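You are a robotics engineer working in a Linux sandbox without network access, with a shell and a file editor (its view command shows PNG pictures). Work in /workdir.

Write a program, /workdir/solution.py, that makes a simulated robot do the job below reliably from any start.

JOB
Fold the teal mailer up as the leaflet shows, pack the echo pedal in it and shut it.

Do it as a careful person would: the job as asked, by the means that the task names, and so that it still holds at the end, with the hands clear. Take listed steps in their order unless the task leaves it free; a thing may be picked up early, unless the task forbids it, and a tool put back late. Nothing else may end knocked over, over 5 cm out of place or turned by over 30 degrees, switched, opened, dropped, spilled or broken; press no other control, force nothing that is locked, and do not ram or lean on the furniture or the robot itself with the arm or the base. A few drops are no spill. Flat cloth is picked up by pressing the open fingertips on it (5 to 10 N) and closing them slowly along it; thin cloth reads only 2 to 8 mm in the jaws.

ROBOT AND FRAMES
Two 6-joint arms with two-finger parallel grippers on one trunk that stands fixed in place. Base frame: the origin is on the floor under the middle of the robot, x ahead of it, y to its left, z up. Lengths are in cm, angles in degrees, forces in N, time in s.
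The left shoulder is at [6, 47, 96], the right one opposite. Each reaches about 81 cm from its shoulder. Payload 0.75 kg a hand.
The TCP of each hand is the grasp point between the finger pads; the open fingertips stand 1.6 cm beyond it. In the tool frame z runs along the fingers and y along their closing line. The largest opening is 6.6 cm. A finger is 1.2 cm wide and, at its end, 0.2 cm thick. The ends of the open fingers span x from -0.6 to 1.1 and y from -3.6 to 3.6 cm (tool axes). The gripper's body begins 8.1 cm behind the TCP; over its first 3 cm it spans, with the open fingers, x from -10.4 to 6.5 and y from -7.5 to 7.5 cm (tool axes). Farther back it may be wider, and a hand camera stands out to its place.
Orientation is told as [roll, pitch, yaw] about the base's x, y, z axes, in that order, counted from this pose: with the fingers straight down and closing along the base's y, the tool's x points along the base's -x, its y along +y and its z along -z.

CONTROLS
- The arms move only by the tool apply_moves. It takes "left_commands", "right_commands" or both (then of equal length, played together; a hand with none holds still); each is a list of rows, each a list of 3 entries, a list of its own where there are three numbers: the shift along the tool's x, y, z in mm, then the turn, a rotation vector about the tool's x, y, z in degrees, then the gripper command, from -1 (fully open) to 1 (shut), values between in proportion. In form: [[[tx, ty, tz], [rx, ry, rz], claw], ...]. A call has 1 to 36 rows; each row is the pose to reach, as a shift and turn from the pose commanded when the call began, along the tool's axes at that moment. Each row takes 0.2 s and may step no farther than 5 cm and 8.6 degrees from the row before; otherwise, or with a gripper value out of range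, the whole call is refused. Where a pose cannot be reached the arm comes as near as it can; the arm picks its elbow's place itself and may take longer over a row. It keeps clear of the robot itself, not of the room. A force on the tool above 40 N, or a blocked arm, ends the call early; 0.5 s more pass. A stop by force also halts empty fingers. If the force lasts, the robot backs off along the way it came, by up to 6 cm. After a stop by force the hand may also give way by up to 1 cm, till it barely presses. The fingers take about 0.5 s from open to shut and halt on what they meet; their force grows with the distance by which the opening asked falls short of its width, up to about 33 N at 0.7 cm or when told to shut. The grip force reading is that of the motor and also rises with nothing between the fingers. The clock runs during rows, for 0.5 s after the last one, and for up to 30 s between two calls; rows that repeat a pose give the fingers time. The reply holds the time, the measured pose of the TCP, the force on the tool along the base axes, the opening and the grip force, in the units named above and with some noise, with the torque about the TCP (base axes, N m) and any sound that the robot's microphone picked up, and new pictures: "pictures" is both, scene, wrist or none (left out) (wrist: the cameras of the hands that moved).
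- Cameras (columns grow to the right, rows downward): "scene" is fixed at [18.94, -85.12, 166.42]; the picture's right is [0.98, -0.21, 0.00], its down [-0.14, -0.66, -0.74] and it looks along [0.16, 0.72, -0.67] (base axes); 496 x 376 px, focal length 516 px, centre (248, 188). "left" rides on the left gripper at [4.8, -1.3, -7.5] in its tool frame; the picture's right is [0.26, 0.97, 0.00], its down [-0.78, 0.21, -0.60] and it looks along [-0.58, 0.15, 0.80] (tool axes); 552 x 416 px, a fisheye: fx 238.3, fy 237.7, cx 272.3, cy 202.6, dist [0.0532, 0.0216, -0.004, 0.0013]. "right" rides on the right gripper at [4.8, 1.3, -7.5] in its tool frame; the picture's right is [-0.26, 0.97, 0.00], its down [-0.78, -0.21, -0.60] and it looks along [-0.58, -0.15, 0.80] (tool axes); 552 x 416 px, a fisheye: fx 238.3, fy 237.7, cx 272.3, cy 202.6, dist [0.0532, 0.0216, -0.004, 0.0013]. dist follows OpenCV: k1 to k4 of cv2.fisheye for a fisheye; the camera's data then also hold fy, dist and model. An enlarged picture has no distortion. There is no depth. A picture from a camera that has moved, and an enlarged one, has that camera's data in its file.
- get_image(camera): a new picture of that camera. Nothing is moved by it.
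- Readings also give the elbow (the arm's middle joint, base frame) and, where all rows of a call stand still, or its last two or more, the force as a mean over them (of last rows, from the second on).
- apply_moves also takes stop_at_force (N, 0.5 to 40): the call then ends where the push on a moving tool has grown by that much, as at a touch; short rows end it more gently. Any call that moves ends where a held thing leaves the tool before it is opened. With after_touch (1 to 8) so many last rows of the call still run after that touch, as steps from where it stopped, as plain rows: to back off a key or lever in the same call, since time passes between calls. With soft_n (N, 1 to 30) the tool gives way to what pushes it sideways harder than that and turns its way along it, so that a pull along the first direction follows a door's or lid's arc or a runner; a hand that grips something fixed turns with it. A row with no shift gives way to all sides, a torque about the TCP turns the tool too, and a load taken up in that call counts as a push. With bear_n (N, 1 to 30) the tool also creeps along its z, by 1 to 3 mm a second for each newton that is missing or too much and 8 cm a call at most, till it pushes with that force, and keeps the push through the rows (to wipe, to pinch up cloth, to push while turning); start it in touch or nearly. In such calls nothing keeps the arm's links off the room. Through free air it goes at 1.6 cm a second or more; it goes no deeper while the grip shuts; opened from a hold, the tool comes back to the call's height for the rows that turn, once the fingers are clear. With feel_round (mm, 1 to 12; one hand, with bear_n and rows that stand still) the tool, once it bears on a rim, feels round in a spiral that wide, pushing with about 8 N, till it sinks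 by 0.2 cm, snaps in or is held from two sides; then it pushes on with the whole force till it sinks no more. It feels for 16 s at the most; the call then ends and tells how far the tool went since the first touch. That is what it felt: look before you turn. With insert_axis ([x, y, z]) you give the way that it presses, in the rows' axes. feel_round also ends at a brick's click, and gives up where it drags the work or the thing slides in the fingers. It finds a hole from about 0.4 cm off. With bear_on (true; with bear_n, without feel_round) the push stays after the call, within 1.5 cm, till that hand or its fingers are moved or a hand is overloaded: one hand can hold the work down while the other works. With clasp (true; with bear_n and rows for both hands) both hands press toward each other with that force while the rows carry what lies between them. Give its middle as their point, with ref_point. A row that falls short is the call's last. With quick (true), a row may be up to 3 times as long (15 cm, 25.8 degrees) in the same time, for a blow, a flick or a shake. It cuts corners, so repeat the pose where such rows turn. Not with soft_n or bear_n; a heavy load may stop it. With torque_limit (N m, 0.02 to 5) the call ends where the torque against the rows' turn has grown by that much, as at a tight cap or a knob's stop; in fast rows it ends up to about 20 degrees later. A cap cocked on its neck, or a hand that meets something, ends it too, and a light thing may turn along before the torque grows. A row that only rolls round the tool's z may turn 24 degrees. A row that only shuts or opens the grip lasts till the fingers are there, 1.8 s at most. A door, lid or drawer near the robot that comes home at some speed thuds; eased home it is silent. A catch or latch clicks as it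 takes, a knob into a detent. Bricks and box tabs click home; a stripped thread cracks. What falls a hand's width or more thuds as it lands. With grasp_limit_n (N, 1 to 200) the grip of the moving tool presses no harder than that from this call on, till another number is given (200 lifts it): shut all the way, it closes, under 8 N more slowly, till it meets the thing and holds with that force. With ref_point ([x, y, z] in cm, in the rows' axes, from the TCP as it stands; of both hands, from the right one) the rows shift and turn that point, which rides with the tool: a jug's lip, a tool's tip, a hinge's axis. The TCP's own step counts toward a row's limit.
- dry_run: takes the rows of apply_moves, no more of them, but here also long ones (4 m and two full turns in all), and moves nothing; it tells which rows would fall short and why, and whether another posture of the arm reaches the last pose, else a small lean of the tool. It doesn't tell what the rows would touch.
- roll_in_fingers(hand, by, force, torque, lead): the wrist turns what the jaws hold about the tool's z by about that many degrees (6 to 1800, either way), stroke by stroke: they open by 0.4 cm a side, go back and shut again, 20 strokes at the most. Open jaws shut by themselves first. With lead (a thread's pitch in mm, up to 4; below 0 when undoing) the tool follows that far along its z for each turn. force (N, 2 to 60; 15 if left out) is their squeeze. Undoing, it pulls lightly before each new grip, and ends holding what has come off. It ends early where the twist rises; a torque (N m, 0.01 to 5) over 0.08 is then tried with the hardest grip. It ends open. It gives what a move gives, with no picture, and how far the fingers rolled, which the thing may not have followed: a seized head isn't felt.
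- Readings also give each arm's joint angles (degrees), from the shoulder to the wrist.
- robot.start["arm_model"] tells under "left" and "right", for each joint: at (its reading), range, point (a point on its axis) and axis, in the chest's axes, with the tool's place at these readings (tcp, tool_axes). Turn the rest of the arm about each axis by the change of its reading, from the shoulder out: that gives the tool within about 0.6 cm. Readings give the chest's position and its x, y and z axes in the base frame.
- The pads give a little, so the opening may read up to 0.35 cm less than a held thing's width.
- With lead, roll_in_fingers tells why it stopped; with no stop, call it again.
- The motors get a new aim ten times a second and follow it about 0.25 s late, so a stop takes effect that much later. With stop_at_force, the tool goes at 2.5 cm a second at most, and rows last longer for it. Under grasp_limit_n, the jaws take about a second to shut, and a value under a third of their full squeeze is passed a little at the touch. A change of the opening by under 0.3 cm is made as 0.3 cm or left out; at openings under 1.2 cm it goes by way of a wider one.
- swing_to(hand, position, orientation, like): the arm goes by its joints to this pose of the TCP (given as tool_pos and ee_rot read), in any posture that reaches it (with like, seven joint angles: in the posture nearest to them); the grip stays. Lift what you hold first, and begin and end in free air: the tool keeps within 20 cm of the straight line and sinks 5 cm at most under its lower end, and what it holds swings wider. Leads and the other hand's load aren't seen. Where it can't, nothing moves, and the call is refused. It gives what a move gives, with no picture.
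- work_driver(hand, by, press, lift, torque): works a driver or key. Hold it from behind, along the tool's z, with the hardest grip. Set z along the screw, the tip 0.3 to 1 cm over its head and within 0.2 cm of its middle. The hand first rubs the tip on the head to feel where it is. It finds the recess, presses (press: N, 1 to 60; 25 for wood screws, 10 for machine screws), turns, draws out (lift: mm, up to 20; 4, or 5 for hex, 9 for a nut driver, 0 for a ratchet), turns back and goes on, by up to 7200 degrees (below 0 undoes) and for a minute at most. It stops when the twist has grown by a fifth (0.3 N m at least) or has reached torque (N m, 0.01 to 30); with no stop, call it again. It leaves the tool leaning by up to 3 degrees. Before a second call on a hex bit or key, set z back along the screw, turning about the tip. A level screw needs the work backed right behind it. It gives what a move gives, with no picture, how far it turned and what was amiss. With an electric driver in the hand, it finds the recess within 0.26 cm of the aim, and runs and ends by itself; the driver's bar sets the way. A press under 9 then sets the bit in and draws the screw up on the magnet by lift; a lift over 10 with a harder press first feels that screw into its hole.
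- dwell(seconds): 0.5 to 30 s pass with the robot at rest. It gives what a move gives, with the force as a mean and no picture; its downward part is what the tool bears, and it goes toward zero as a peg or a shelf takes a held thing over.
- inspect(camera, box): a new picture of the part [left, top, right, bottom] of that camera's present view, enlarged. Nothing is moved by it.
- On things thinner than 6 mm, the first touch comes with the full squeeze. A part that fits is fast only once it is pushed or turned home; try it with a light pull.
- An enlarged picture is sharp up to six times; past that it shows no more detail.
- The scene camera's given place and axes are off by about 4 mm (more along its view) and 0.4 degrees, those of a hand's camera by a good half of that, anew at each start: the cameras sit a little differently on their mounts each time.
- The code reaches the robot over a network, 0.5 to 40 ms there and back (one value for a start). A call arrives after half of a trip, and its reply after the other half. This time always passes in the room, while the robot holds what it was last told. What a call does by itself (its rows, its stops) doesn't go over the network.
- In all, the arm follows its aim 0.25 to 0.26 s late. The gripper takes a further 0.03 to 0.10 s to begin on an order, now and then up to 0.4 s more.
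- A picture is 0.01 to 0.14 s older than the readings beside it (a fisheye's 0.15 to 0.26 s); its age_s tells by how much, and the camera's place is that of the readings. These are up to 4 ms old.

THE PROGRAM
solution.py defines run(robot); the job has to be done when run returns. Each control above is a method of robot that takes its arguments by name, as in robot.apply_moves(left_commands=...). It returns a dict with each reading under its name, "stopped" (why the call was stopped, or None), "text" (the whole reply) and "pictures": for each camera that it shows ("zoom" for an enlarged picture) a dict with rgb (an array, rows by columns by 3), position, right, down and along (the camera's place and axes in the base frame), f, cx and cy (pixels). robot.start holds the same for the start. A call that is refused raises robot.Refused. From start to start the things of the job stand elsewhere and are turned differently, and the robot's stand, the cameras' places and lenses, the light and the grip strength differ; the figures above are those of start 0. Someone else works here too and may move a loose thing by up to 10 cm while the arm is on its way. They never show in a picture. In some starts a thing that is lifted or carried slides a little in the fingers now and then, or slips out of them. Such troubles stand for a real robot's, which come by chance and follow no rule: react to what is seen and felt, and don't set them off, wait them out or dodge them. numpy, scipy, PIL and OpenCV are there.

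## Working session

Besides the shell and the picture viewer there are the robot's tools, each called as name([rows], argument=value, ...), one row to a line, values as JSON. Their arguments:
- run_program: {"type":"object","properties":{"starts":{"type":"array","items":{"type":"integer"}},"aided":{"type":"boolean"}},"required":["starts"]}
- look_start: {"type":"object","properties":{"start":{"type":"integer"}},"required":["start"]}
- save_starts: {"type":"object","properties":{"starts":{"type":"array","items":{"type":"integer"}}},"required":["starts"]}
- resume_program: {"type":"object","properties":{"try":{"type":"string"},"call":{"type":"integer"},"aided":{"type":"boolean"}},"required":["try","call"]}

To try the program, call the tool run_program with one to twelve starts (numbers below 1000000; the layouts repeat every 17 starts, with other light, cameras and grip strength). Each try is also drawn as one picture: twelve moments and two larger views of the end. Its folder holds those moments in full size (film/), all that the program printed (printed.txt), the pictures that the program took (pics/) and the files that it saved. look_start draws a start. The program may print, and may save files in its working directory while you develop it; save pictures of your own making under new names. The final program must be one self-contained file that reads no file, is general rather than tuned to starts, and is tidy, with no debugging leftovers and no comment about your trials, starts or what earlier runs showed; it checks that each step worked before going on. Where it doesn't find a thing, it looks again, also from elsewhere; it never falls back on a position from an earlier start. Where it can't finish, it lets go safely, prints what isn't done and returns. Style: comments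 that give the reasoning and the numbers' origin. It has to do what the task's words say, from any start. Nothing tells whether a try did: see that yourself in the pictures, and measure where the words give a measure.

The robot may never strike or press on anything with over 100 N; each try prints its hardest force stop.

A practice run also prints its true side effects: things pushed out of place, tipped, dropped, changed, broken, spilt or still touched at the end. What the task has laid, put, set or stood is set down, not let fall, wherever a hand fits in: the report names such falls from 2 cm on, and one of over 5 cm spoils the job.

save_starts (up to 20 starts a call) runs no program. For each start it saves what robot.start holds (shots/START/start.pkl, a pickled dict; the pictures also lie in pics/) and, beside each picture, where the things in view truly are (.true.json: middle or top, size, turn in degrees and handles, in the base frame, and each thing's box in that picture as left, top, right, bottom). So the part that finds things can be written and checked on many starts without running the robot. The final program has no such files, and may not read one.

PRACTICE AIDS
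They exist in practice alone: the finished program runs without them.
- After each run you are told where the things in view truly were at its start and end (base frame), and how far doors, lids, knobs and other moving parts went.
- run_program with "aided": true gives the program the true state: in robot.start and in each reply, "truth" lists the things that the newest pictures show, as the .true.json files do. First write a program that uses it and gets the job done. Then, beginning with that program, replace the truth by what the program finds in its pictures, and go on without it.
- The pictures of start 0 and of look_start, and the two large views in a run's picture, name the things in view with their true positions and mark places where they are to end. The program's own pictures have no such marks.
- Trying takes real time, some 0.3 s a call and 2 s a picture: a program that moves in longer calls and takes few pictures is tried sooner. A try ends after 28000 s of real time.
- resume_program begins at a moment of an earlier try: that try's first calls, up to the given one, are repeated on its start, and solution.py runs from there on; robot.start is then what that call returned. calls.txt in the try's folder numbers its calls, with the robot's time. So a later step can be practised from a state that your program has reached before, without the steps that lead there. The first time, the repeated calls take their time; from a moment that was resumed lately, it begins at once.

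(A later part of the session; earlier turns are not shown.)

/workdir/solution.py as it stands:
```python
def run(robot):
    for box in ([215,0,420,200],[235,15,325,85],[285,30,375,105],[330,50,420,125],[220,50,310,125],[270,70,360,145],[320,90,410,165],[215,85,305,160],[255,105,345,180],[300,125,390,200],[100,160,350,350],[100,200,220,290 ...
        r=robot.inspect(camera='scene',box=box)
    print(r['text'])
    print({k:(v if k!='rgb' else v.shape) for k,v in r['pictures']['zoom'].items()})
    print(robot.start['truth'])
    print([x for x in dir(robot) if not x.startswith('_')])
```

run_program(starts=[10], aided=true)

```text
start 10: the program ran to its end; ended at 0 s after 15 calls; force stops 0; side effects: none; picture: runs/002_start10/film.png
truly, at the start (base frame, cm): teal mailer middle [31.6, -4.0, 74.1], turned -71.0 degrees; echo pedal middle [60.5, -25.0, 76.1], turned 32.0 degrees; teal mailer inside top [32.0, -3.9, 74.3], turned -71.0 degrees; teal mailer left back ear middle [35.7, 10.2, 74.1], turned to 0.0 degrees (shut 90.0, open 0.0); teal mailer left outer wall middle [27.5, 7.9, 74.1], turned to -0.0 degrees (shut 90.0, open 0.0); teal mailer left wall top middle [26.5, 10.8, 74.1], turned to 0.0 degrees (shut 90.0, open 0.0); teal mailer left inner wall middle [25.5, 13.7, 74.1], turned to 0.0 degrees (shut 90.0, open 0.0); teal mailer left lid wing middle [44.4, 11.8, 74.1], turned to 0.0 degrees (shut 90.0, open 0.0); teal mailer back wall middle [39.8, -1.2, 74.1], turned to -0.0 degrees (shut 90.0, open 0.0); teal mailer lid middle [47.8, 1.6, 74.1], turned to -0.0 degrees (shut 90.0, open 0.0); teal mailer left front ear middle [19.6, 4.7, 74.1], turned to -0.0 degrees (shut 90.0, open 0.0); teal mailer right inner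 wall middle [37.7, -21.7, 74.1], turned to 0.0 degrees (shut 90.0, open 0.0); teal mailer right wall top middle [36.7, -18.8, 74.1], turned to 0.0 degrees (shut 90.0, open 0.0); teal mailer front wall middle [23.4, -6.8, 74.1], turned to 0.0 degrees (shut 90.0, open 0.0); teal mailer right outer wall middle [35.7, -15.9, 74.1], turned to -0.0 degrees (shut 90.0, open 0.0); teal mailer right front ear middle [27.5, -18.2, 74.1], turned to -0.0 degrees (shut 90.0, open 0.0)
truly, at the end (base frame, cm): teal mailer middle [31.6, -4.0, 74.1], turned -71.0 degrees; echo pedal middle [60.5, -25.0, 76.1], turned 32.0 degrees; teal mailer inside top [32.0, -3.9, 74.3], turned -71.0 degrees; teal mailer left back ear middle [35.7, 10.2, 74.1], turned to 0.0 degrees (shut 90.0, open 0.0); teal mailer left outer wall middle [27.5, 7.9, 74.1], turned to -0.0 degrees (shut 90.0, open 0.0); teal mailer left wall top middle [26.5, 10.8, 74.1], turned to 0.0 degrees (shut 90.0, open 0.0); teal mailer left inner wall middle [25.5, 13.7, 74.1], turned to 0.0 degrees (shut 90.0, open 0.0); teal mailer left lid wing middle [44.4, 11.8, 74.1], turned to 0.0 degrees (shut 90.0, open 0.0); teal mailer back wall middle [39.8, -1.2, 74.1], turned to -0.0 degrees (shut 90.0, open 0.0); teal mailer lid middle [47.8, 1.6, 74.1], turned to -0.0 degrees (shut 90.0, open 0.0); teal mailer left front ear middle [19.6, 4.7, 74.1], turned to -0.0 degrees (shut 90.0, open 0.0); teal mailer right inner wall middle [37.7, -21.7, 74.1], turned to 0.0 degrees (shut 90.0, open 0.0); teal mailer right wall top middle [36.7, -18.8, 74.1], turned to 0.0 degrees (shut 90.0, open 0.0); teal mailer front wall middle [23.4, -6.8, 74.1], turned to 0.0 degrees (shut 90.0, open 0.0); teal mailer right outer wall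 middle [35.7, -15.9, 74.1], turned to -0.0 degrees (shut 90.0, open 0.0); teal mailer right front ear middle [27.5, -18.2, 74.1], turned to -0.0 degrees (shut 90.0, open 0.0)
truly, parts that move: teal mailer left back ear turns from 90 (shut) to 0 (open) degrees: 0 at the start, 0 to 0 on the way, 0 at the end; teal mailer left outer wall turns from 90 (shut) to 0 (open) degrees: -0 at the start, -0 to -0 on the way, -0 at the end; teal mailer left wall top turns from 90 (shut) to 0 (open) degrees: 0 at the start, 0 to 0 on the way, 0 at the end; teal mailer left inner wall turns from 90 (shut) to 0 (open) degrees: 0 at the start, 0 to 0 on the way, 0 at the end; teal mailer left lid wing turns from 90 (shut) to 0 (open) degrees: 0 at the start, 0 to 0 on the way, 0 at the end; teal mailer back wall turns from 90 (shut) to 0 (open) degrees: -0 at the start, -0 to -0 on the way, -0 at the end; teal mailer lid turns from 90 (shut) to 0 (open) degrees: -0 at the start, -0 to -0 on the way, -0 at the end; teal mailer left front ear turns from 90 (shut) to 0 (open) degrees: -0 at the start, -0 to -0 on the way, -0 at the end
2.1, 74.1]], 'moves': 'turns', 'axis': [0.95, 0.33, 0.0], 'pivot': [36.7, 7.8, 74.1], 'now': 0.0, 'shut_open': [90.0, 0.0]}, {'name': 'teal mailer left outer wall', 'centre': [27.5, 7.9, 74.1], 'moves': 'turns', 'axis': [0.95, 0.33, 0.0], 'pivot': [28.4, 5.3, 74.1], 'now': -0.0, 'shut_open': [90.0, 0.0]}, {'name': 'teal mailer left wall top', 'centre': [26.5, 10.8, 74.1], 'moves': 'turns', 'axis': [0.95, 0.33, 0.0], 'pivot': [26.6, 10.5, 74.1], 'now': 0.0, 'shut_open': [90.0, 0.0]}, {'name': 'teal mailer left inner wall', 'centre': [25.5, 13.7, 74.1], 'handles': [[24.8, 15.5, 74.1]], 'moves': 'turns', 'axis': [0.95, 0.33, 0.0], 'pivot': [26.4, 11.2, 74.1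], 'now': 0.0, 'shut_open': [90.0, 0.0]}, {'name': 'teal mailer left lid wing', 'centre': [44.4, 11.8, 74.1], 'handles': [[45.1, 13.9, 74.1]], 'moves': 'turns', 'axis': [0.95, 0.33, 0.0], 'pivot': [44.8, 9.8, 74.1], 'now': 0.0, 'shut_open': [90.0, 0.0]}, {'name': 'teal mailer back wall', 'centre': [39.8, -1.2, 74.1], 'moves': 'turns', 'axis': [0.33, -0.95, 0.0], 'pivot': [37.2, -2.1, 74.1], 'now': -0.0, 'shut_open': [90.0, 0.0]}, {'name': 'teal mailer lid', 'centre': [47.8, 1.6, 74.1], 'moves': 'turns', 'axis': [0.33, -0.95, 0.0], 'pivot': [42.4, -0.3, 74.1], 'now': -0.0, 'shut_open': [90.0, 0.0]}, {'name': 'teal mailer left front ear', 'centre': [19.6, 4.7, 74.1], 'handles': [[19.3, 6.8, 74.1]], 'moves': 'turns', 'axis': [0.95, 0.33, 0.0], 'pivot': [20.2, 2.1, 74.1], 'now': -0.0, 'shut_open': [90.0, 0.0]}, {'name': 'teal mailer right inner wall', 'centre': [37.7, -21.7, 74.1], 'handles': [[38.3, -23.5, 74.1]], 'moves': 'turns', 'axis': [-0.95, -0.33, 0.0], 'pivot': [36.8, -19.1, 74.1], 'now': 0.0, 'shut_open': [90.0, 0.0]}, {'name': 'teal mailer right wall top', 'centre': [36.7, -18.8, 74.1], 'moves': 'turns', 'axis': [-0.95, -0.33, 0.0], 'pivot': [36.6, -18.5, 74.1], 'now': 0.0, 'shut_open': [90.0, 0.0]}, {'name': 'teal mailer front wall', 'centre': [23.4, -6.8, 74.1], 'moves': 'turns', 'axis': [-0.33, 0.95, 0.0], 'pivot': [26.0, -5.9, 74.1], 'now': 0.0, 'shut_open': [90.0, 0.0]}, {'name': 'teal mailer right outer wall', 'centre': [35.7, -15.9, 74.1], 'moves': 'turns', 'axis': [-0.95, -0.33, 0.0], 'pivot': [34.8, -13.3, 74.1], 'now': -0.0, 'shut_open': [90.0, 0.0]}, {'name': 'teal mailer right front ear', 'centre': [27.5, -18.2, 74.1], 'handles': [[28.5, -20.0, 74.1]], 'moves': 'turns', 'axis': [-0.95, -0.33, 0.0], 'pivot': [26.4, -15.8, 74.1], 'now': -0.0, 'shut_open':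 [90.0, 0.0]}]
['Refused', 'start']
```

```bash
cd /workdir; ls -R runs/002_start10 | head -60; cat runs/002_start10/calls.txt; head -c 1500 runs/002_start10/printed.txt
```

```text
runs/002_start10:
calls.txt
film
film.png
pics
printed.txt
solution.py

runs/002_start10/film:
00_0s.png
01_0s.png
02_0s.png
03_0s.png
04_0s.png
05_0s.png
06_0s.png
07_0s.png
08_0s.png
09_0s.png
10_0s.png
11_0s.png

runs/002_start10/pics:
000_left.json
000_left.png
000_right.json
000_right.png
000_scene.json
000_scene.png
001_zoom.json
001_zoom.png
002_zoom.json
002_zoom.png
003_zoom.json
003_zoom.png
004_zoom.json
004_zoom.png
005_zoom.json
005_zoom.png
006_zoom.json
006_zoom.png
007_zoom.json
007_zoom.png
008_zoom.json
008_zoom.png
009_zoom.json
009_zoom.png
010_zoom.json
010_zoom.png
011_zoom.json
011_zoom.png
012_zoom.json
012_zoom.png
013_zoom.json
013_zoom.png
014_zoom.json
014_zoom.png
015_zoom.json
015_zoom.png
1 0.0 s inspect
2 0.1 s inspect
3 0.1 s inspect
4 0.1 s inspect
5 0.1 s inspect
6 0.1 s inspect
7 0.2 s inspect
8 0.2 s inspect
9 0.2 s inspect
10 0.2 s inspect
11 0.3 s inspect
12 0.3 s inspect
13 0.3 s inspect
14 0.3 s inspect
15 0.4 s inspect
3.10 times; it has an f, cx and cy of its own
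{'position': array([ -8.44, -43.12, 155.73]), 'right': array([ 0.6244, -0.7811,  0.    ]), 'down': array([-0.5611, -0.4485, -0.6957]), 'along': array([ 0.5434,  0.4344, -0.7183]), 'f': 1601.2, 'cx': 334.8, 'cy': -206.8, 'age_s': 0.095, 'rgb': (376, 496, 3)}
[{'name': 'teal mailer', 'centre': [31.6, -4.0, 74.1], 'size': [19.6, 11.8, 0.3], 'yaw': -71.0, 'tilt': 0, 'foot_top_z': [74.0, 74.3]}, {'name': 'echo pedal', 'centre': [60.5, -25.0, 76.1], 'size': [4.4, 9.4, 4.3], 'yaw': 32.0, 'tilt': 0, 'foot_top_z': [74.0, 78.3]}, {'name': 'teal mailer inside', 'top': [32.0, -3.9, 74.3], 'size': [15.2, 9.1], 'yaw': -71.0}, {'name': 'teal mailer left back ear', 'centre': [35.7, 10.2, 74.1], 'handles': [[34.6, 12.1, 74.1]], 'moves': 'turns', 'axis': [0.95, 0.33, 0.0], 'pivot': [36.7, 7.8, 74.1], 'now': 0.0, 'shut_open': [90.0, 0.0]}, {'name': 'teal mailer left outer wall', 'centre': [27.5, 7.9, 74.1], 'moves': 'turns', 'axis': [0.95, 0.33, 0.0], 'pivot': [28.4, 5.3, 74.1], 'now': -0.0, 'shut_open': [90.0, 0.0]}, {'name': 'teal mailer left wall top', 'centre': [26.5, 10.8, 74.1], 'moves': 'turns', 'axis': [0.95, 0.33, 0.0], 'pivot': [26.6, 10.5, 74.1], 'now': 0.0, 'shut_open': [90.0, 0.0]}, {'name': 'teal mailer left inner wall', 'centre': [25.5, 13.7, 74.1], 'handles': [[24.8, 15.5, 74.1]], 'moves': 'turns', 'axis': [0.95, 0.33, 0.0], 'pivot': [26.4, 11.2, 74.1], 'now': 0.0, 'shut_open': [90.0, 0.0]}, {'name': 'teal mailer left lid wing', 'cen
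```

```bash
cd /workdir; python3 -c "
import numpy as np
from PIL import Image
ims=[Image.open(f'runs/002_start10/pics/{i:03d}_zoom.png').convert('RGB') for i in range(1,16)]
print([i.size for i in ims])
def sheet(ims,c,name):
  w=max(i.size[0] for i in ims);h=max(i.size[1] for i in ims)
  r=(len(ims)+c-1)//c
  S=Image.new('RGB',(w*c,h*r))
  for k,i in enumerate(ims): S.paste(i,(w*(k%c),h*(k//c)))
  S.save(name)
sheet(ims[1:10],3,'m1.png'); sheet([ims[0]]+ims[10:],3,'m2.png')
"
```

```text
[(496, 376), (496, 376), (496, 376), (496, 376), (496, 376), (496, 376), (496, 376), (496, 376), (496, 376), (496, 376), (496, 376), (496, 376), (496, 376), (496, 376), (496, 376)]
```

View /workdir/m1.png

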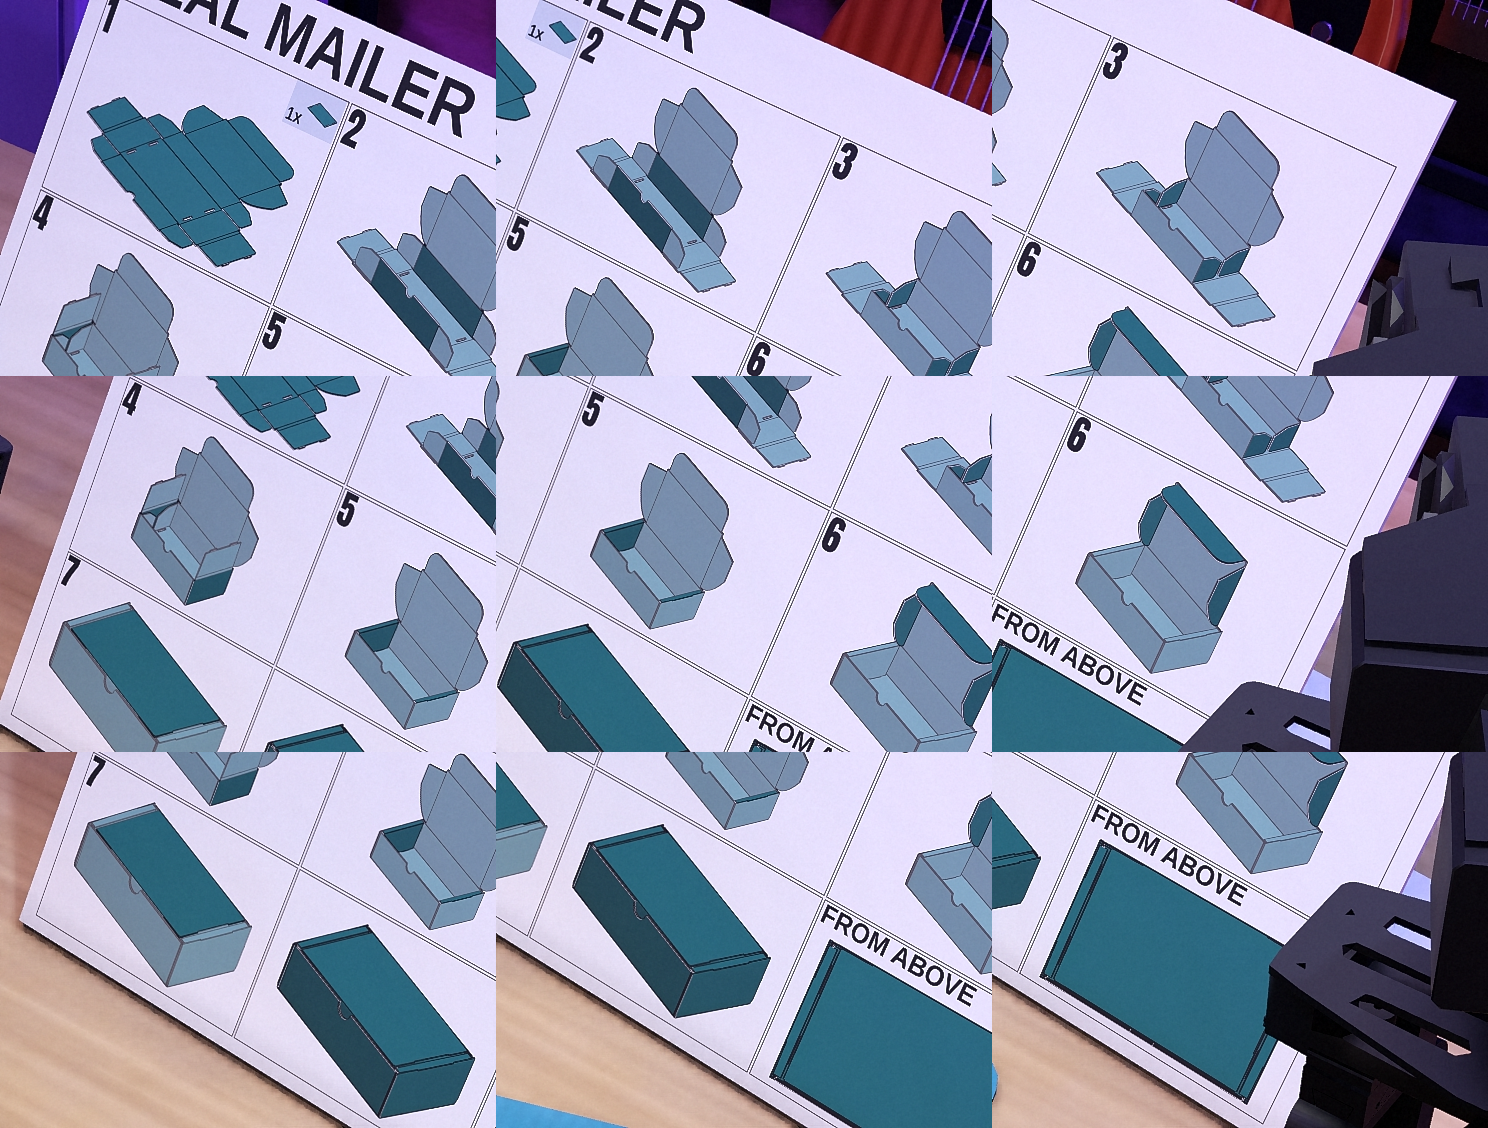

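View /workdir/m2.png

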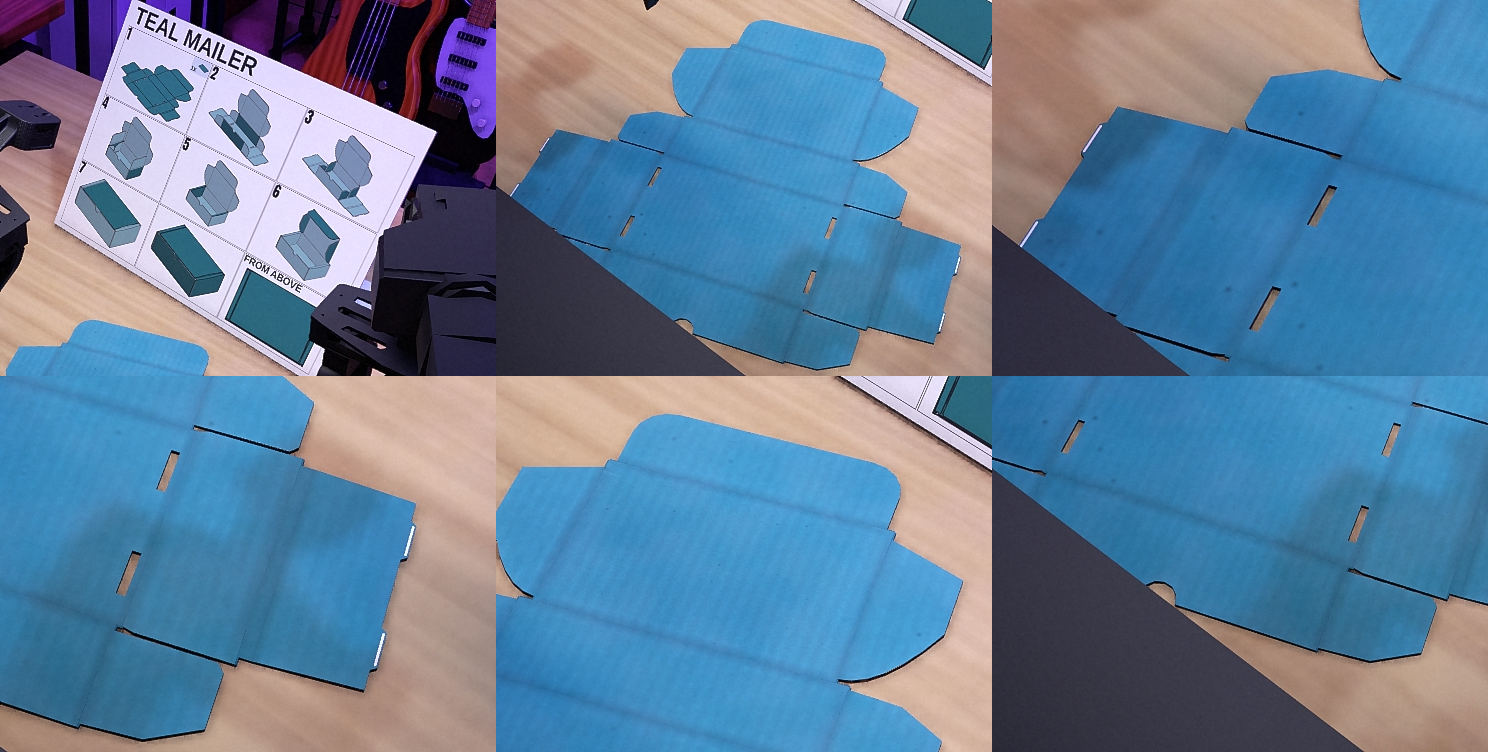

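```bash
cd /workdir; python3 -c "import mujoco; print(mujoco.__version__)"; python3 -m pip list 2>/dev/null | head -30; python3 -c "
import pkgutil; print(sorted(m.name for m in pkgutil.iter_modules() if 'site-packages' in str(m.module_finder)))"; which gcc g++ cc clang; cat > geo.py <<'E'
import json,numpy as np,collections
acc=collections.defaultdict(list)
for i in range(17):
    T={}
    for c in ['scene','left','right']:
        for t in json.load(open(f'shots/{i}/pics/000_{c}.true.json'))['things']: T[t['name']]=t
    m=T['teal mailer']; c=np.array(m['centre'][:2])
    a=np.radians(m['yaw']+90)
    if 'teal mailer left inner wall' in T and 'teal mailer right inner wall' in T:
        d=np.array(T['teal mailer left inner wall']['centre'])-T['teal mailer right inner wall']['centre']; a=np.arctan2(d[1],d[0])-np.pi/2
    R=np.array([[np.cos(a),np.sin(a)],[-np.sin(a),np.cos(a)]])
    for n,t in T.items():
        if 'moves' in t:
            acc[n].append(np.r_[R@(t['pivot'][:2]-c),R@(t['centre'][:2]-c),R@(t.get('handles',[t['centre']])[0][:2]-c),t['shut_open']])
        elif n not in('teal mailer','echo pedal','teal mailer inside'): print(t)
for n,v in sorted(acc.items()): print(f'{n:32s}',len(v),np.round(np.mean(v,0),2), np.round(np.std(v,0).max(),2))
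E
python3 geo.py
```

```text
3.10.0
['OpenGL', 'PIL', 'absl', 'etils', 'fsspec', 'glfw', 'importlib_resources', 'mujoco', 'numpy', 'scipy', 'typing_extensions', 'zipp']
teal mailer back wall            17 [5.91e+00 1.00e-02 8.67e+00 0.00e+00 8.67e+00 0.00e+00 9.00e+01 0.00e+00] 0.04
teal mailer front wall           16 [-5.89e+00  0.00e+00 -8.62e+00  1.00e-02 -8.62e+00  1.00e-02  9.00e+01
  0.00e+00] 0.06
teal mailer left back ear        16 [ 8.73  9.49  8.54 12.1   8.14 14.2  90.    0.  ] 0.06
teal mailer left front ear       16 [-8.72  9.51 -8.52 12.1  -8.12 14.2  90.    0.  ] 0.06
teal mailer left inner wall      15 [ 0.000e+00  1.603e+01  0.000e+00  1.873e+01 -2.000e-02  2.064e+01
  9.000e+01  0.000e+00] 0.07
teal mailer left lid wing        13 [17.    8.71 17.3  10.72 18.57 12.5  90.    0.  ] 0.06
teal mailer left outer wall      17 [1.000e-02 9.830e+00 1.000e-02 1.261e+01 1.000e-02 1.261e+01 9.000e+01
 0.000e+00] 0.06
teal mailer left wall top        17 [-0.   15.35 -0.   15.69 -0.   15.69 90.    0.  ] 0.07
teal mailer lid                  14 [ 1.139e+01 -0.000e+00  1.715e+01  2.000e-02  1.715e+01  2.000e-02
  9.000e+01  0.000e+00] 0.05
teal mailer right back ear       14 [  8.74  -9.46   8.52 -12.09   8.14 -14.17  90.     0.  ] 0.07
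teal mailer right front ear      10 [ -8.73  -9.48  -8.53 -12.08  -8.13 -14.17  90.     0.  ] 0.06
teal mailer right inner wall     13 [ 0.000e+00 -1.600e+01  0.000e+00 -1.872e+01  1.000e-02 -2.063e+01
  9.000e+01  0.000e+00] 0.07
teal mailer right lid wing       9 [ 16.98  -8.69  17.31 -10.7   18.57 -12.51  90.     0.  ] 0.08
teal mailer right outer wall     15 [  0.    -9.83   0.   -12.59   0.   -12.59  90.     0.  ] 0.05
teal mailer right wall top       13 [ 1.000e-02 -1.531e+01  2.000e-02 -1.568e+01  2.000e-02 -1.568e+01
  9.000e+01  0.000e+00] 0.07
teal mailer tuck flap            6 [2.288e+01 1.000e-02 2.527e+01 2.000e-02 2.691e+01 3.000e-02 9.000e+01
 0.000e+00] 0.1which: no gcc in (/usr/local/sbin:/usr/local/bin:/usr/sbin:/usr/bin:/sbin:/bin)
which: no g++ in (/usr/local/sbin:/usr/local/bin:/usr/sbin:/usr/bin:/sbin:/bin)
which: no cc in (/usr/local/sbin:/usr/local/bin:/usr/sbin:/usr/bin:/sbin:/bin)
which: no clang in (/usr/local/sbin:/usr/local/bin:/usr/sbin:/usr/bin:/sbin:/bin)
```

View /workdir/runs/002_start10/film.png

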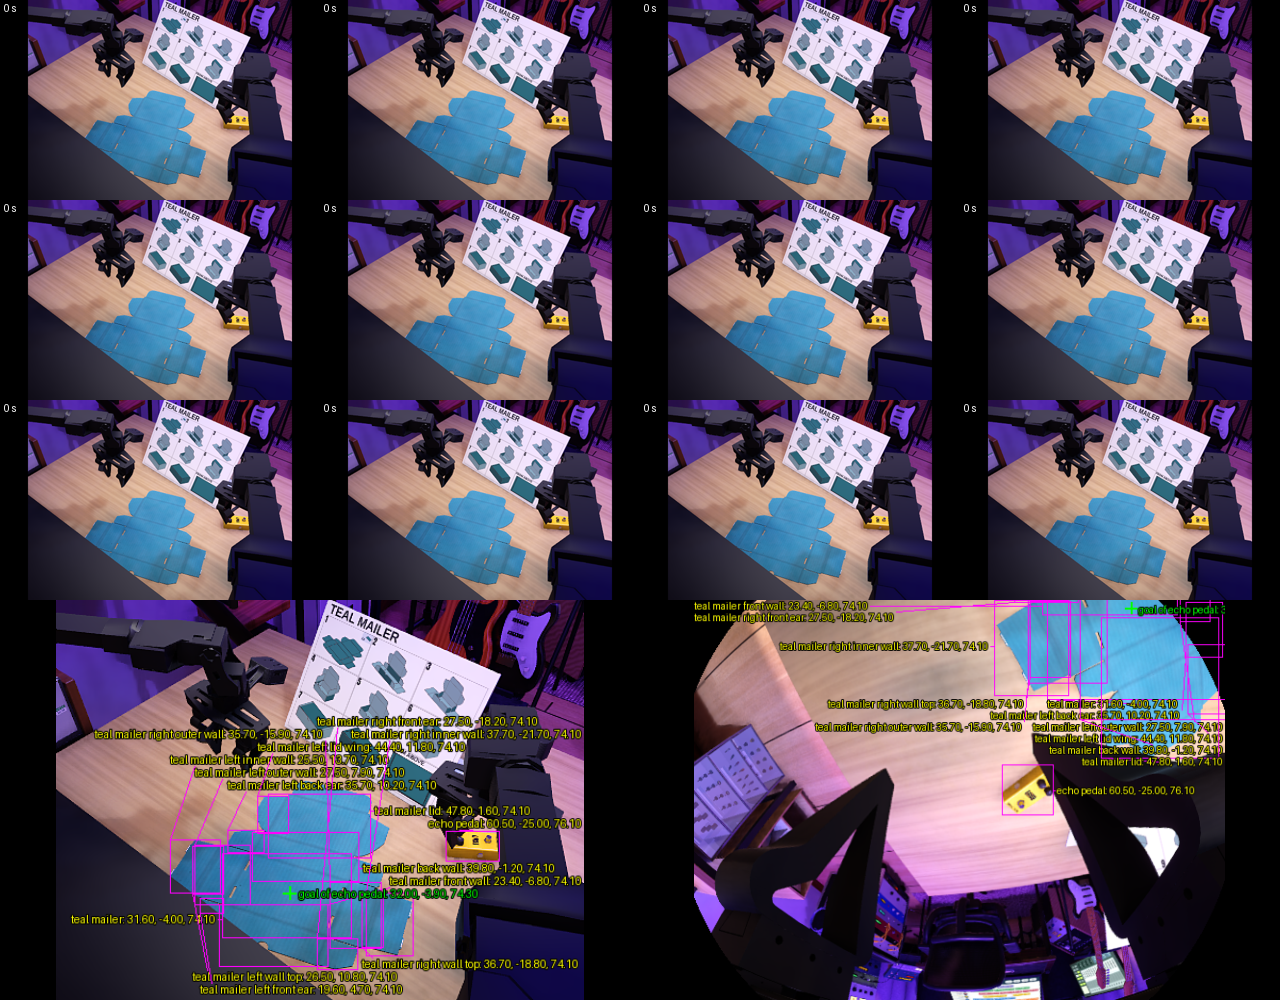

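```bash
cd /workdir; mkdir -p src; cat > src/lib0.py <<'E'
import numpy as np, cv2, pickle
from scipy.spatial.transform import Rotation as Rot
np.set_printoptions(precision=2,suppress=True,linewidth=200)
R0=np.diag([-1.,1,-1])
def rpy(a): return Rot.from_euler('xyz',a,degrees=True).as_matrix()@R0
def unrpy(R): return Rot.from_matrix(R@R0).as_euler('xyz',degrees=True)
def rv(v): return Rot.from_rotvec(v,degrees=True).as_matrix()
def unrv(R): return Rot.from_matrix(R).as_rotvec(degrees=True)
def unit(v): v=np.array(v,float); return v/np.linalg.norm(v)
def axes(z,y):
    z=unit(z); y=np.array(y,float); y=unit(y-z*(y@z)); return np.column_stack([np.cross(y,z),y,z])
H=('left','right')
class Bot:
    def __init__(s,robot):
        s.r=robot; s.last=robot.start
        s.cmd={h:s.read(h) for h in H}
        s.claw={h:float(np.clip(1-2*s.last[h+'_gripper_width']/6.6,-1,1)) for h in H}
        if s.last['t']==0:
            s.cmd={h:(s.cmd[h][0]+[0,0,0.4],R0.copy()) for h in H}
    def read(s,h): return np.array(s.last[h+'_tool_pos'],float),rpy(s.last[h+'_ee_rot'])
    def go(s,paths,v=3.,w=8.,hold=0,**kw):
        """paths: hand -> list of (p,R,claw), equal length"""
        rows={h:[] for h in paths}; cur={h:(*s.cmd[h],s.claw[h]) for h in paths}
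        for k in range(len(next(iter(paths.values())))):
            n=1; tg={}
            for h in paths:
                p,R,c=paths[h][k]
                p=cur[h][0] if p is None else np.array(p,float); R=cur[h][1] if R is None else R; c=cur[h][2] if c is None else c
                tg[h]=(p,R,c)
                n=max(n,int(np.ceil(np.linalg.norm(p-cur[h][0])/v-1e-6)),int(np.ceil(np.linalg.norm(unrv(cur[h][1].T@R))/w-1e-6)))
            for h in paths:
                d=unrv(cur[h][1].T@tg[h][1])
                for i in range(1,n+1):
                    f=i/n
                    rows[h].append((cur[h][0]+f*(tg[h][0]-cur[h][0]),cur[h][1]@rv(d*f),cur[h][2]+f*(tg[h][2]-cur[h][2])))
                cur[h]=tg[h]
        for h in paths: rows[h]+= [rows[h][-1]]*hold
        N=len(next(iter(rows.values())))
        pics=kw.pop('pictures',None)
        for a in range(0,N,36):
            args={}
            for h in paths:
                p0,Q=s.cmd[h]
                args[h+'_commands']=[[(Q.T@(p-p0)*10).tolist(),unrv(Q.T@R).tolist(),float(c)] for p,R,c in rows[h][a:a+36]]
            if pics and a+36>=N: args['pictures']=pics
            s.last=s.r.apply_moves(**args,**kw)
            for h in paths:
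                p,R,c=rows[h][a:a+36][-1]; s.cmd[h]=(p,R); s.claw[h]=c
            if s.last['stopped']:
                print('STOP',s.last['stopped'])
                for h in paths: s.cmd[h]=s.read(h)
                break
        return s.last
    def move(s,h,p=None,R=None,c=None,**kw): return s.go({h:[(p,R,c)]},**kw)
    def settle(s,h,p,R,n=2):
        for i in range(n):
            q,Q=s.read(h)
            s.move(h,s.cmd[h][0]+(np.array(p)-q),R@Q.T@s.cmd[h][1])
    def show(s,h,tag=''):
        p,R=s.read(h)
        print(tag,h,'t',s.last['t'],'p',p,'dp',p-s.cmd[h][0],'dR',unrv(R@s.cmd[h][1].T),'F',s.last[h+'_wrist_force'],'w',s.last[h+'_gripper_width'],s.last[h+'_gripper_force'])
def project(pic,P):
    d=np.asarray(P,float)-pic['position']
    x,y,z=d@pic['right'],d@pic['down'],d@pic['along']
    if pic.get('model')=='fisheye':
        r=np.hypot(x,y)+1e-9; t=np.arctan2(r,z); k=pic['dist']
        t=t*(1+k[0]*t**2+k[1]*t**4+k[2]*t**6+k[3]*t**8)
        return np.stack([pic['cx']+pic['f']*t*x/r,pic['cy']+pic['fy']*t*y/r],-1)
    return np.stack([pic['cx']+pic['f']*x/z,pic['cy']+pic['f']*y/z],-1)
def zoom(b,P,rad,cam='scene'):
    pic=b.r.start['pictures'][cam] if cam in b.r.start.get('pictures',{}) else b.scene
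    c=project(pic,P); r=pic['f']*rad/((np.array(P)-pic['position'])@pic['along'])
    box=[max(0,c[0]-r*1.32),max(0,c[1]-r),min(496,c[0]+r*1.32),min(376,c[1]+r)]
    return b.r.inspect(camera=cam,box=[int(x) for x in box])
def angles(rep):
    return {t['name'][12:]:t['now'] for t in rep.get('truth',[]) if 'now' in t}
def frame(rep):
    T={t['name']:t for t in rep['truth']}; m=T['teal mailer']; a=np.radians(m['yaw']+90)
    return np.array([*m['centre'][:2],74.]),rv([0,0,np.degrees(a)])
E
cat > e.py <<'E'
def run(robot):
    b=Bot(robot)
    sc=robot.start['pictures']['scene']
    b.go({'left':[([35,45,110],R0,-1)],'right':[([40,-45,110],R0,-1)]}); b.show('left'); b.show('right')
    c,M=frame(robot.start)
    for u,v in [(8,0),(-6,-10),(-6,10),(6,-14),(6,14),(20,-7),(20,7),(0,0),(0,17),(0,-17)]:
        zoom(b,c+M@[u,v,0],24 if (u,v)==(8,0) else 8)
    P=np.array([42,-15,100.]); d=unit(P-sc['position'])
    for cl in (-1,1):
      for name,R in [('x',None),('y',None)]:
        zt=unit(np.array([0,0,-1])-d*(-d[2])) 
        zt=unit(np.array([1,0,0])-d*d[0])
        y=np.cross(zt,d) if name=='x' else d
        R=axes(zt,y)
        print(unrpy(R))
        b.move('right',P,R,cl,hold=3); b.show('right'); b.settle('right',P,R,1); b.show('right'); print(b.last['right_joint angles'])
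        zoom(b,P-zt*3,7); zoom(b,P-zt*12,17)
    print(b.last['text'])
E
cat src/lib0.py e.py > solution.py
```

```text
(no output)
```

run_program(starts=[2], aided=true)

```text
start 2: the program ran to its end; ended at 21 s after 27 calls; force stops 0; side effects: none; picture: runs/003_start2/film.png
truly, at the start (base frame, cm): teal mailer middle [25.9, 6.5, 74.1], turned -87.0 degrees; echo pedal middle [53.1, -23.7, 76.1], turned -111.0 degrees; teal mailer inside top [26.3, 6.5, 74.3], turned -87.0 degrees; teal mailer back wall middle [34.6, 7.0, 74.1], turned to -0.0 degrees (shut 90.0, open 0.0); teal mailer left back ear middle [33.8, 19.0, 74.1], turned to 0.0 degrees (shut 90.0, open 0.0); teal mailer lid middle [43.1, 7.4, 74.1], turned to -0.0 degrees (shut 90.0, open 0.0); teal mailer left lid wing middle [42.7, 18.1, 74.1], turned to 0.0 degrees (shut 90.0, open 0.0); teal mailer left outer wall middle [25.3, 19.1, 74.1], turned to -0.0 degrees (shut 90.0, open 0.0); teal mailer left wall top middle [25.2, 22.2, 74.1], turned to 0.0 degrees (shut 90.0, open 0.0); teal mailer right back ear middle [35.1, -5.1, 74.1], turned to 0.0 degrees (shut 90.0, open 0.0); teal mailer front wall middle [17.3, 6.1, 74.1], turned to 0.0 degrees (shut 90.0, open 0.0); teal mailer left inner wall middle [25.0, 25.2, 74.1], turned to 0.0 degrees (shut 90.0, open 0.0); teal mailer right lid wing middle [43.8, -3.3, 74.1], turned to 0.0 degrees (shut 90.0, open 0.0); teal mailer tuck flap middle [51.2, 7.8, 74.1], turned to -0.0 degrees (shut 90.0, open 0.0); teal mailer right outer wall middle [26.6, -6.1, 74.1], turned to -0.0 degrees (shut 90.0, open 0.0); teal mailer left front ear middle [16.8, 18.2, 74.1], turned to -0.0 degrees (shut 90.0, open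 0.0)
truly, at the end (base frame, cm): teal mailer middle [25.9, 6.5, 74.1], turned -87.0 degrees; echo pedal middle [53.1, -23.7, 76.1], turned -111.0 degrees; teal mailer inside top [26.3, 6.5, 74.3], turned -87.0 degrees; teal mailer right back ear middle [35.1, -5.1, 74.1], turned to 0.0 degrees (shut 90.0, open 0.0); teal mailer right lid wing middle [43.8, -3.3, 74.1], turned to 0.0 degrees (shut 90.0, open 0.0); teal mailer right inner wall middle [26.9, -12.2, 74.1], turned to 0.0 degrees (shut 90.0, open 0.0); teal mailer right wall top middle [26.7, -9.1, 74.1], turned to 0.0 degrees (shut 90.0, open 0.0); teal mailer right outer wall middle [26.6, -6.1, 74.1], turned to -0.0 degrees (shut 90.0, open 0.0); teal mailer lid middle [43.1, 7.4, 74.1], turned to -0.0 degrees (shut 90.0, open 0.0); teal mailer back wall middle [34.6, 7.0, 74.1], turned to -0.0 degrees (shut 90.0, open 0.0); teal mailer tuck flap middle [51.2, 7.8, 74.1], turned to -0.0 degrees (shut 90.0, open 0.0); teal mailer right front ear middle [18.0, -6.0, 74.1], turned to -0.0 degrees (shut 90.0, open 0.0); teal mailer front wall middle [17.3, 6.1, 74.1], turned to 0.0 degrees (shut 90.0, open 0.0); mailer leaflet middle [70.1, 9.4, 87.3], turned -90.0 degrees; teal mailer left lid wing middle [42.7, 18.1, 74.1], turned to 0.0 degrees (shut 90.0, open 0.0); teal mailer left back ear middle [33.8, 19.0, 74.1], turned to 0.0 degrees (shut 90.0, open 0.0)
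truly, parts that move: teal mailer back wall turns from 90 (shut) to 0 (open) degrees: -0 at the start, -0 to -0 on the way, -0 at the end; teal mailer left back ear turns from 90 (shut) to 0 (open) degrees: 0 at the start, 0 to 0 on the way, 0 at the end; teal mailer lid turns from 90 (shut) to 0 (open) degrees: -0 at the start, -0 to -0 on the way, -0 at the end; teal mailer left lid wing turns from 90 (shut) to 0 (open) degrees: 0 at the start, 0 to 0 on the way, 0 at the end; teal mailer left outer wall turns from 90 (shut) to 0 (open) degrees: -0 at the start, -0 to -0 on the way, -0 at the end; teal mailer left wall top turns from 90 (shut) to 0 (open) degrees: 0 at the start, 0 to 0 on the way, 0 at the end; teal mailer right back ear turns from 90 (shut) to 0 (open) degrees: 0 at the start, 0 to 0 on the way, 0 at the end; teal mailer front wall turns from 90 (shut) to 0 (open) degrees: 0 at the start, 0 to 0 on the way, 0 at the end
 left t 3.2 p [ 35.06  45.18 109.03] dp [ 0.06  0.18 -0.97] dR [-0.3  1.9 -0.1] F [1.1, 0.1, -4.5] w 6.59 0.0
 right t 3.2 p [ 39.74 -44.99 109.49] dp [-0.26  0.01 -0.51] dR [ 0.2  0.7 -0. ] F [-5.2, 0.4, -4.5] w 6.59 0.0
[-148.23  -68.48  150.05]
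 right t 7.2 p [ 41.86 -15.27  99.7 ] dp [-0.14 -0.27 -0.3 ] dR [-0.41  0.62 -0.15] F [-1.8, -5.4, 3.7] w 6.59 0.1
 right t 7.9 p [ 41.93 -14.85  99.91] dp [-0.21 -0.12 -0.39] dR [-0.49  0.34  0.14] F [-3.2, -4.9, 4.1] w 6.59 0.1
[61.1, 29.1, 0.0, 120.0, -127.2, 90.3, 142.5]
[-108.53   11.14   90.  ]
 right t 11.4 p [ 42.12 -15.04  99.75] dp [ 0.12 -0.04 -0.25] dR [-0.36  0.13 -0.03] F [0.3, 1.4, -1.0] w 6.59 0.1
 right t 12.2 p [ 42.06 -15.    99.7 ] dp [ 0.18 -0.04 -0.55] dR [-0.93  0.36 -0.17] F [1.6, 0.7, -1.0] w 6.59 0.1
[61.0, 29.1, 0.0, 120.0, -126.9, 90.0, 52.1]
[-148.23  -68.48  150.05]
 right t 15.7 p [ 42.02 -14.99  99.69] dp [ 0.02  0.01 -0.31] dR [-0.7   0.21 -0.16] F [-0.3, -1.1, 1.3] w 0.0 14.2
 right t 16.4 p [ 41.99 -14.92  99.72] dp [ 0.01  0.09 -0.59] dR [-0.6   0.41  0.12] F [-0.4, 0.7, 0.6] w 0.0 14.1
[61.0, 29.1, 0.0, 120.1, -127.0, 90.0, 142.9]
[-108.53   11.14   90.  ]
 right t 19.9 p [ 41.99 -14.96  99.67] dp [-0.01  0.04 -0.33] dR [-0.46  0.23  0.15] F [-0.4, -0.9, 2.0] w 0.0 14.2
 right t 20.6 p [ 41.99 -14.97  99.64] dp [-0.02  0.07 -0.69] dR [-0.93  0.46  0.31] F [-0.8, -1.6, -0.4] w 0.0 14.0
[61.0, 29.1, 0.0, 120.2, -127.0, 90.0, 52.4]
t: 20.6
left_tool_pos: [35.05, 45.3, 109.5]
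left_ee_rot: [-0.5, 1.2, 0.0]
left_wrist_force: [1.3, -0.6, -0.9]
left_torque: [0.02, -0.06, 0.04]
left_gripper_width: 6.59
left_gripper_force: 0.1
left_joint angles: [3.0, -11.8, 0.0, 96.3, 0.5, 96.8, 3.0]
left_elbow: [5.71, 47.0, 126.59]
right_tool_pos: [41.99, -14.97, 99.64]
right_ee_rot: [-108.3, 11.6, 90.2]
right_wrist_force: [-0.8, -1.6, -0.4]
right_torque: [0.0, -0.08, 0.07]
right_gripper_width: 0.0
right_gripper_force: 14.0
right_joint angles: [61.0, 29.1, 0.0, 120.2, -127.0, 90.0, 52.4]
right_elbow: [15.6, -29.69, 119.29]
right joints allow a turn about the tool's z of: [120.0, -220.0]
chest position: [0.01, -0.0, 96.01]
chest axes: [[1.0, 0.0, 0.0], [0.0, 1.0, 0.0], [0.0, 0.0, 1.0]]
```

```bash
cd /workdir; cat > tl.py <<'E'
import json,glob,sys,numpy as np,cv2
from PIL import Image,ImageDraw
exec(open('/workdir/src/lib0.py').read())
def load(f):
    d=json.load(open(f[:-4]+'.json')); d={k:(np.array(v) if isinstance(v,list) else v) for k,v in d.items()}
    d['rgb']=np.array(Image.open(f).convert('RGB')); return d
def sheet(ims,c,name,scale=1,labels=None,gamma=1):
    ims=[Image.open(i).convert('RGB') if isinstance(i,str) else Image.fromarray(i) if isinstance(i,np.ndarray) else i for i in ims]
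    if gamma!=1: ims=[i.point(lambda v:255*(v/255)**gamma) for i in ims]
    ims=[i.resize((int(i.size[0]*scale),int(i.size[1]*scale)),Image.LANCZOS) for i in ims]
    w=max(i.size[0] for i in ims);h=max(i.size[1] for i in ims)
    r=(len(ims)+c-1)//c
    S=Image.new('RGB',(w*c,h*r)); D=ImageDraw.Draw(S)
    for k,i in enumerate(ims):
        S.paste(i,(w*(k%c),h*(k//c)))
        if labels: D.text((w*(k%c)+3,h*(k//c)+3),str(labels[k]),fill=(255,255,0))
    S.save(name)
def lastrun(): return sorted(glob.glob('/workdir/runs/*'),key=lambda s:int(s.split('/')[-1].split('_')[0]))[-1]
E
python3 -c "
from tl import *
fs=sorted(glob.glob('runs/003_start2/pics/*zoom.png')); print(fs)
sheet(fs[10:]+[fs[0]],3,'m1.png',gamma=.55)
"
```

```text
['runs/003_start2/pics/002_zoom.png', 'runs/003_start2/pics/003_zoom.png', 'runs/003_start2/pics/004_zoom.png', 'runs/003_start2/pics/005_zoom.png', 'runs/003_start2/pics/006_zoom.png', 'runs/003_start2/pics/007_zoom.png', 'runs/003_start2/pics/008_zoom.png', 'runs/003_start2/pics/009_zoom.png', 'runs/003_start2/pics/010_zoom.png', 'runs/003_start2/pics/011_zoom.png', 'runs/003_start2/pics/015_zoom.png', 'runs/003_start2/pics/016_zoom.png', 'runs/003_start2/pics/019_zoom.png', 'runs/003_start2/pics/020_zoom.png', 'runs/003_start2/pics/024_zoom.png', 'runs/003_start2/pics/025_zoom.png', 'runs/003_start2/pics/028_zoom.png', 'runs/003_start2/pics/029_zoom.png']
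```

View /workdir/m1.png

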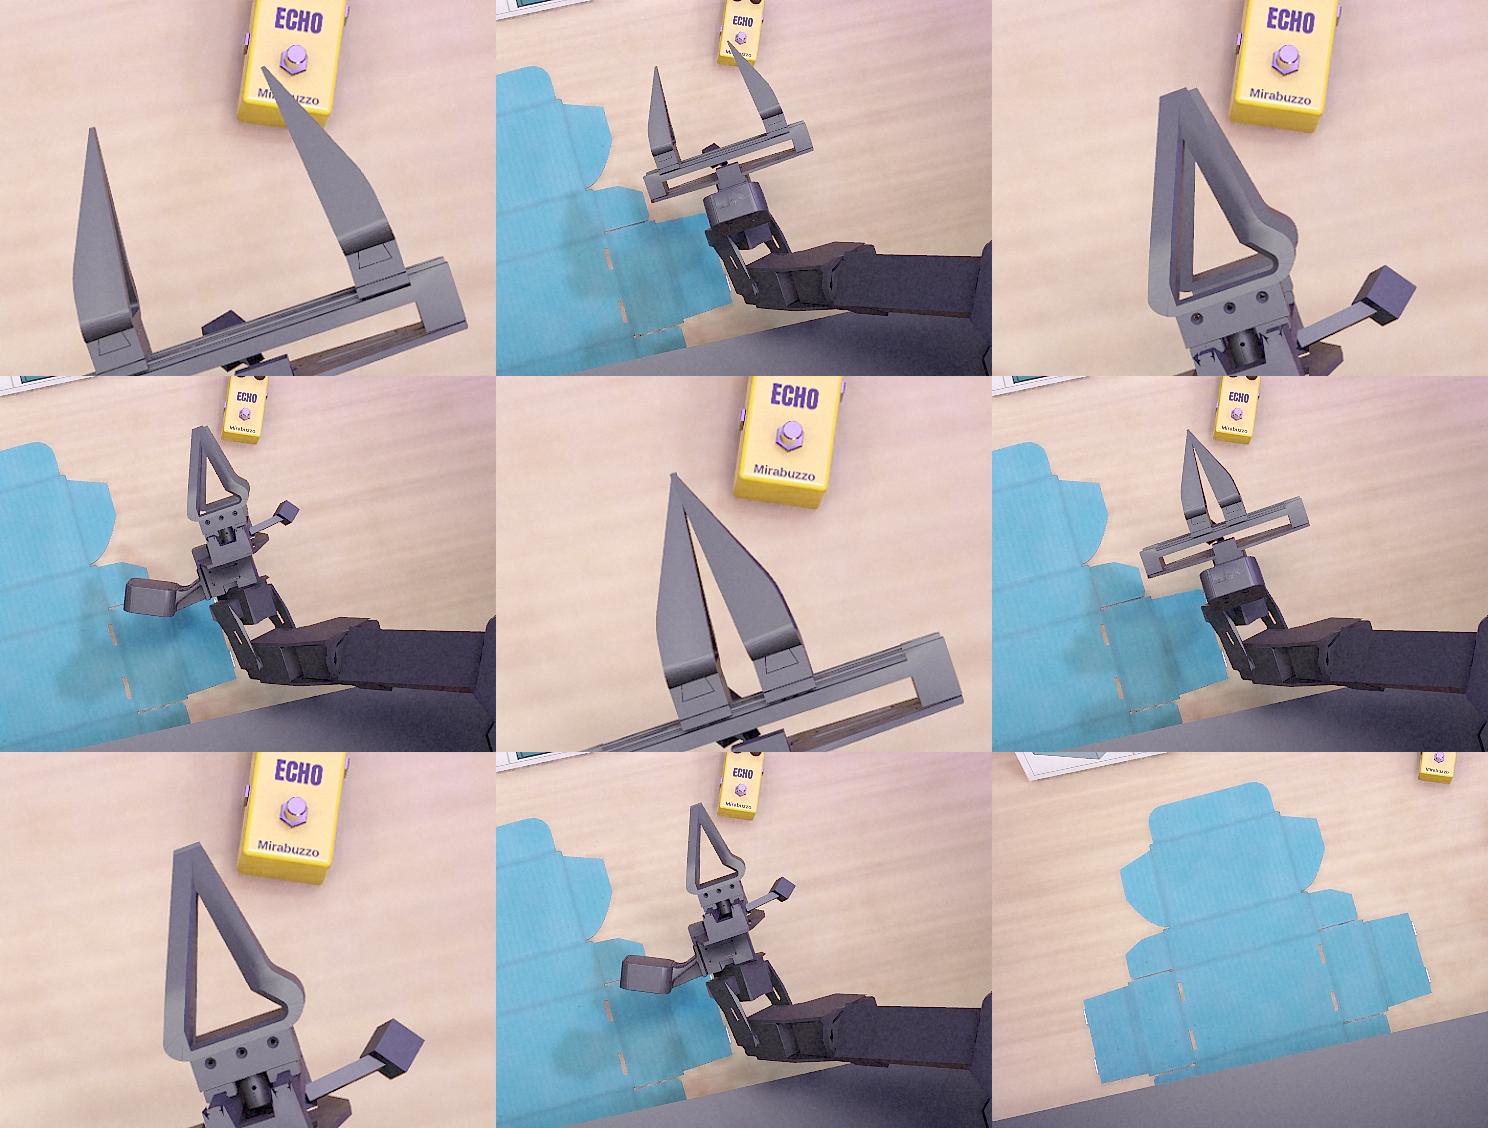

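```bash
cd /workdir; cat >> tl.py <<'E'
def ortho(pic,o,a,b,ra,rb,s):
    A,B=np.meshgrid(np.arange(ra[0],ra[1],1/s),np.arange(rb[0],rb[1],1/s))
    uv=project(pic,o+A[...,None]*a+B[...,None]*b).astype(np.float32)
    im=cv2.remap(pic['rgb'],uv[...,0],uv[...,1],cv2.INTER_LINEAR)
    return im
def grid(im,ra,rb,s,step=1):
    im=im.copy(); ov=im.copy()
    for x in range(int(np.ceil(ra[0])),int(ra[1])+1,step):
        X=int((x-ra[0])*s); cv2.line(ov,(X,0),(X,im.shape[0]),(255,0,0) if x%5==0 else (0,0,0),1)
    for y in range(int(np.ceil(rb[0])),int(rb[1])+1,step):
        Y=int((y-rb[0])*s); cv2.line(ov,(0,Y),(im.shape[1],Y),(255,0,0) if y%5==0 else (0,0,0),1)
    im=cv2.addWeighted(im,.7,ov,.3,0)
    for x in range(int(np.ceil(ra[0])),int(ra[1])+1):
        if x%5==0: cv2.putText(im,str(x),(int((x-ra[0])*s)+2,12),0,.45,(255,0,0),1)
    for y in range(int(np.ceil(rb[0])),int(rb[1])+1):
        if y%5==0: cv2.putText(im,str(y),(2,int((y-rb[0])*s)-2),0,.45,(255,0,0),1)
    return im
E
python3 -c "
from tl import *
d='runs/003_start2/pics/'
sc=load(d+'000_scene.png')
P=np.array([42,-15,100.]); dd=unit(P-sc['position']); zt=unit(np.array([1,0,0])-dd*dd[0])
Rx=axes(zt,np.cross(zt,dd)); Ry=axes(zt,dd)
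P=P+[0,0,-.3]
g=lambda im:(255*(im/255)**.55).astype(np.uint8)
ims=[]
for f,R,k in [('015',Rx,1),('024',Rx,1),('028',Ry,0)]:
  ims.append(grid(g(ortho(load(d+f+'_zoom.png'),P,R[:,k],R[:,2],(-6,6.5),(-10,3),40)),(-6,6.5),(-10,3),40))
for f,R,k in [('016',Rx,1),('025',Rx,1),('029',Ry,0)]:
  ims.append(grid(g(ortho(load(d+f+'_zoom.png'),P,R[:,k],R[:,2],(-14,13),(-25,3),18)),(-14,13),(-25,3),18))
sheet(ims,3,'m1.png')
"
```

```text
(no output)
```

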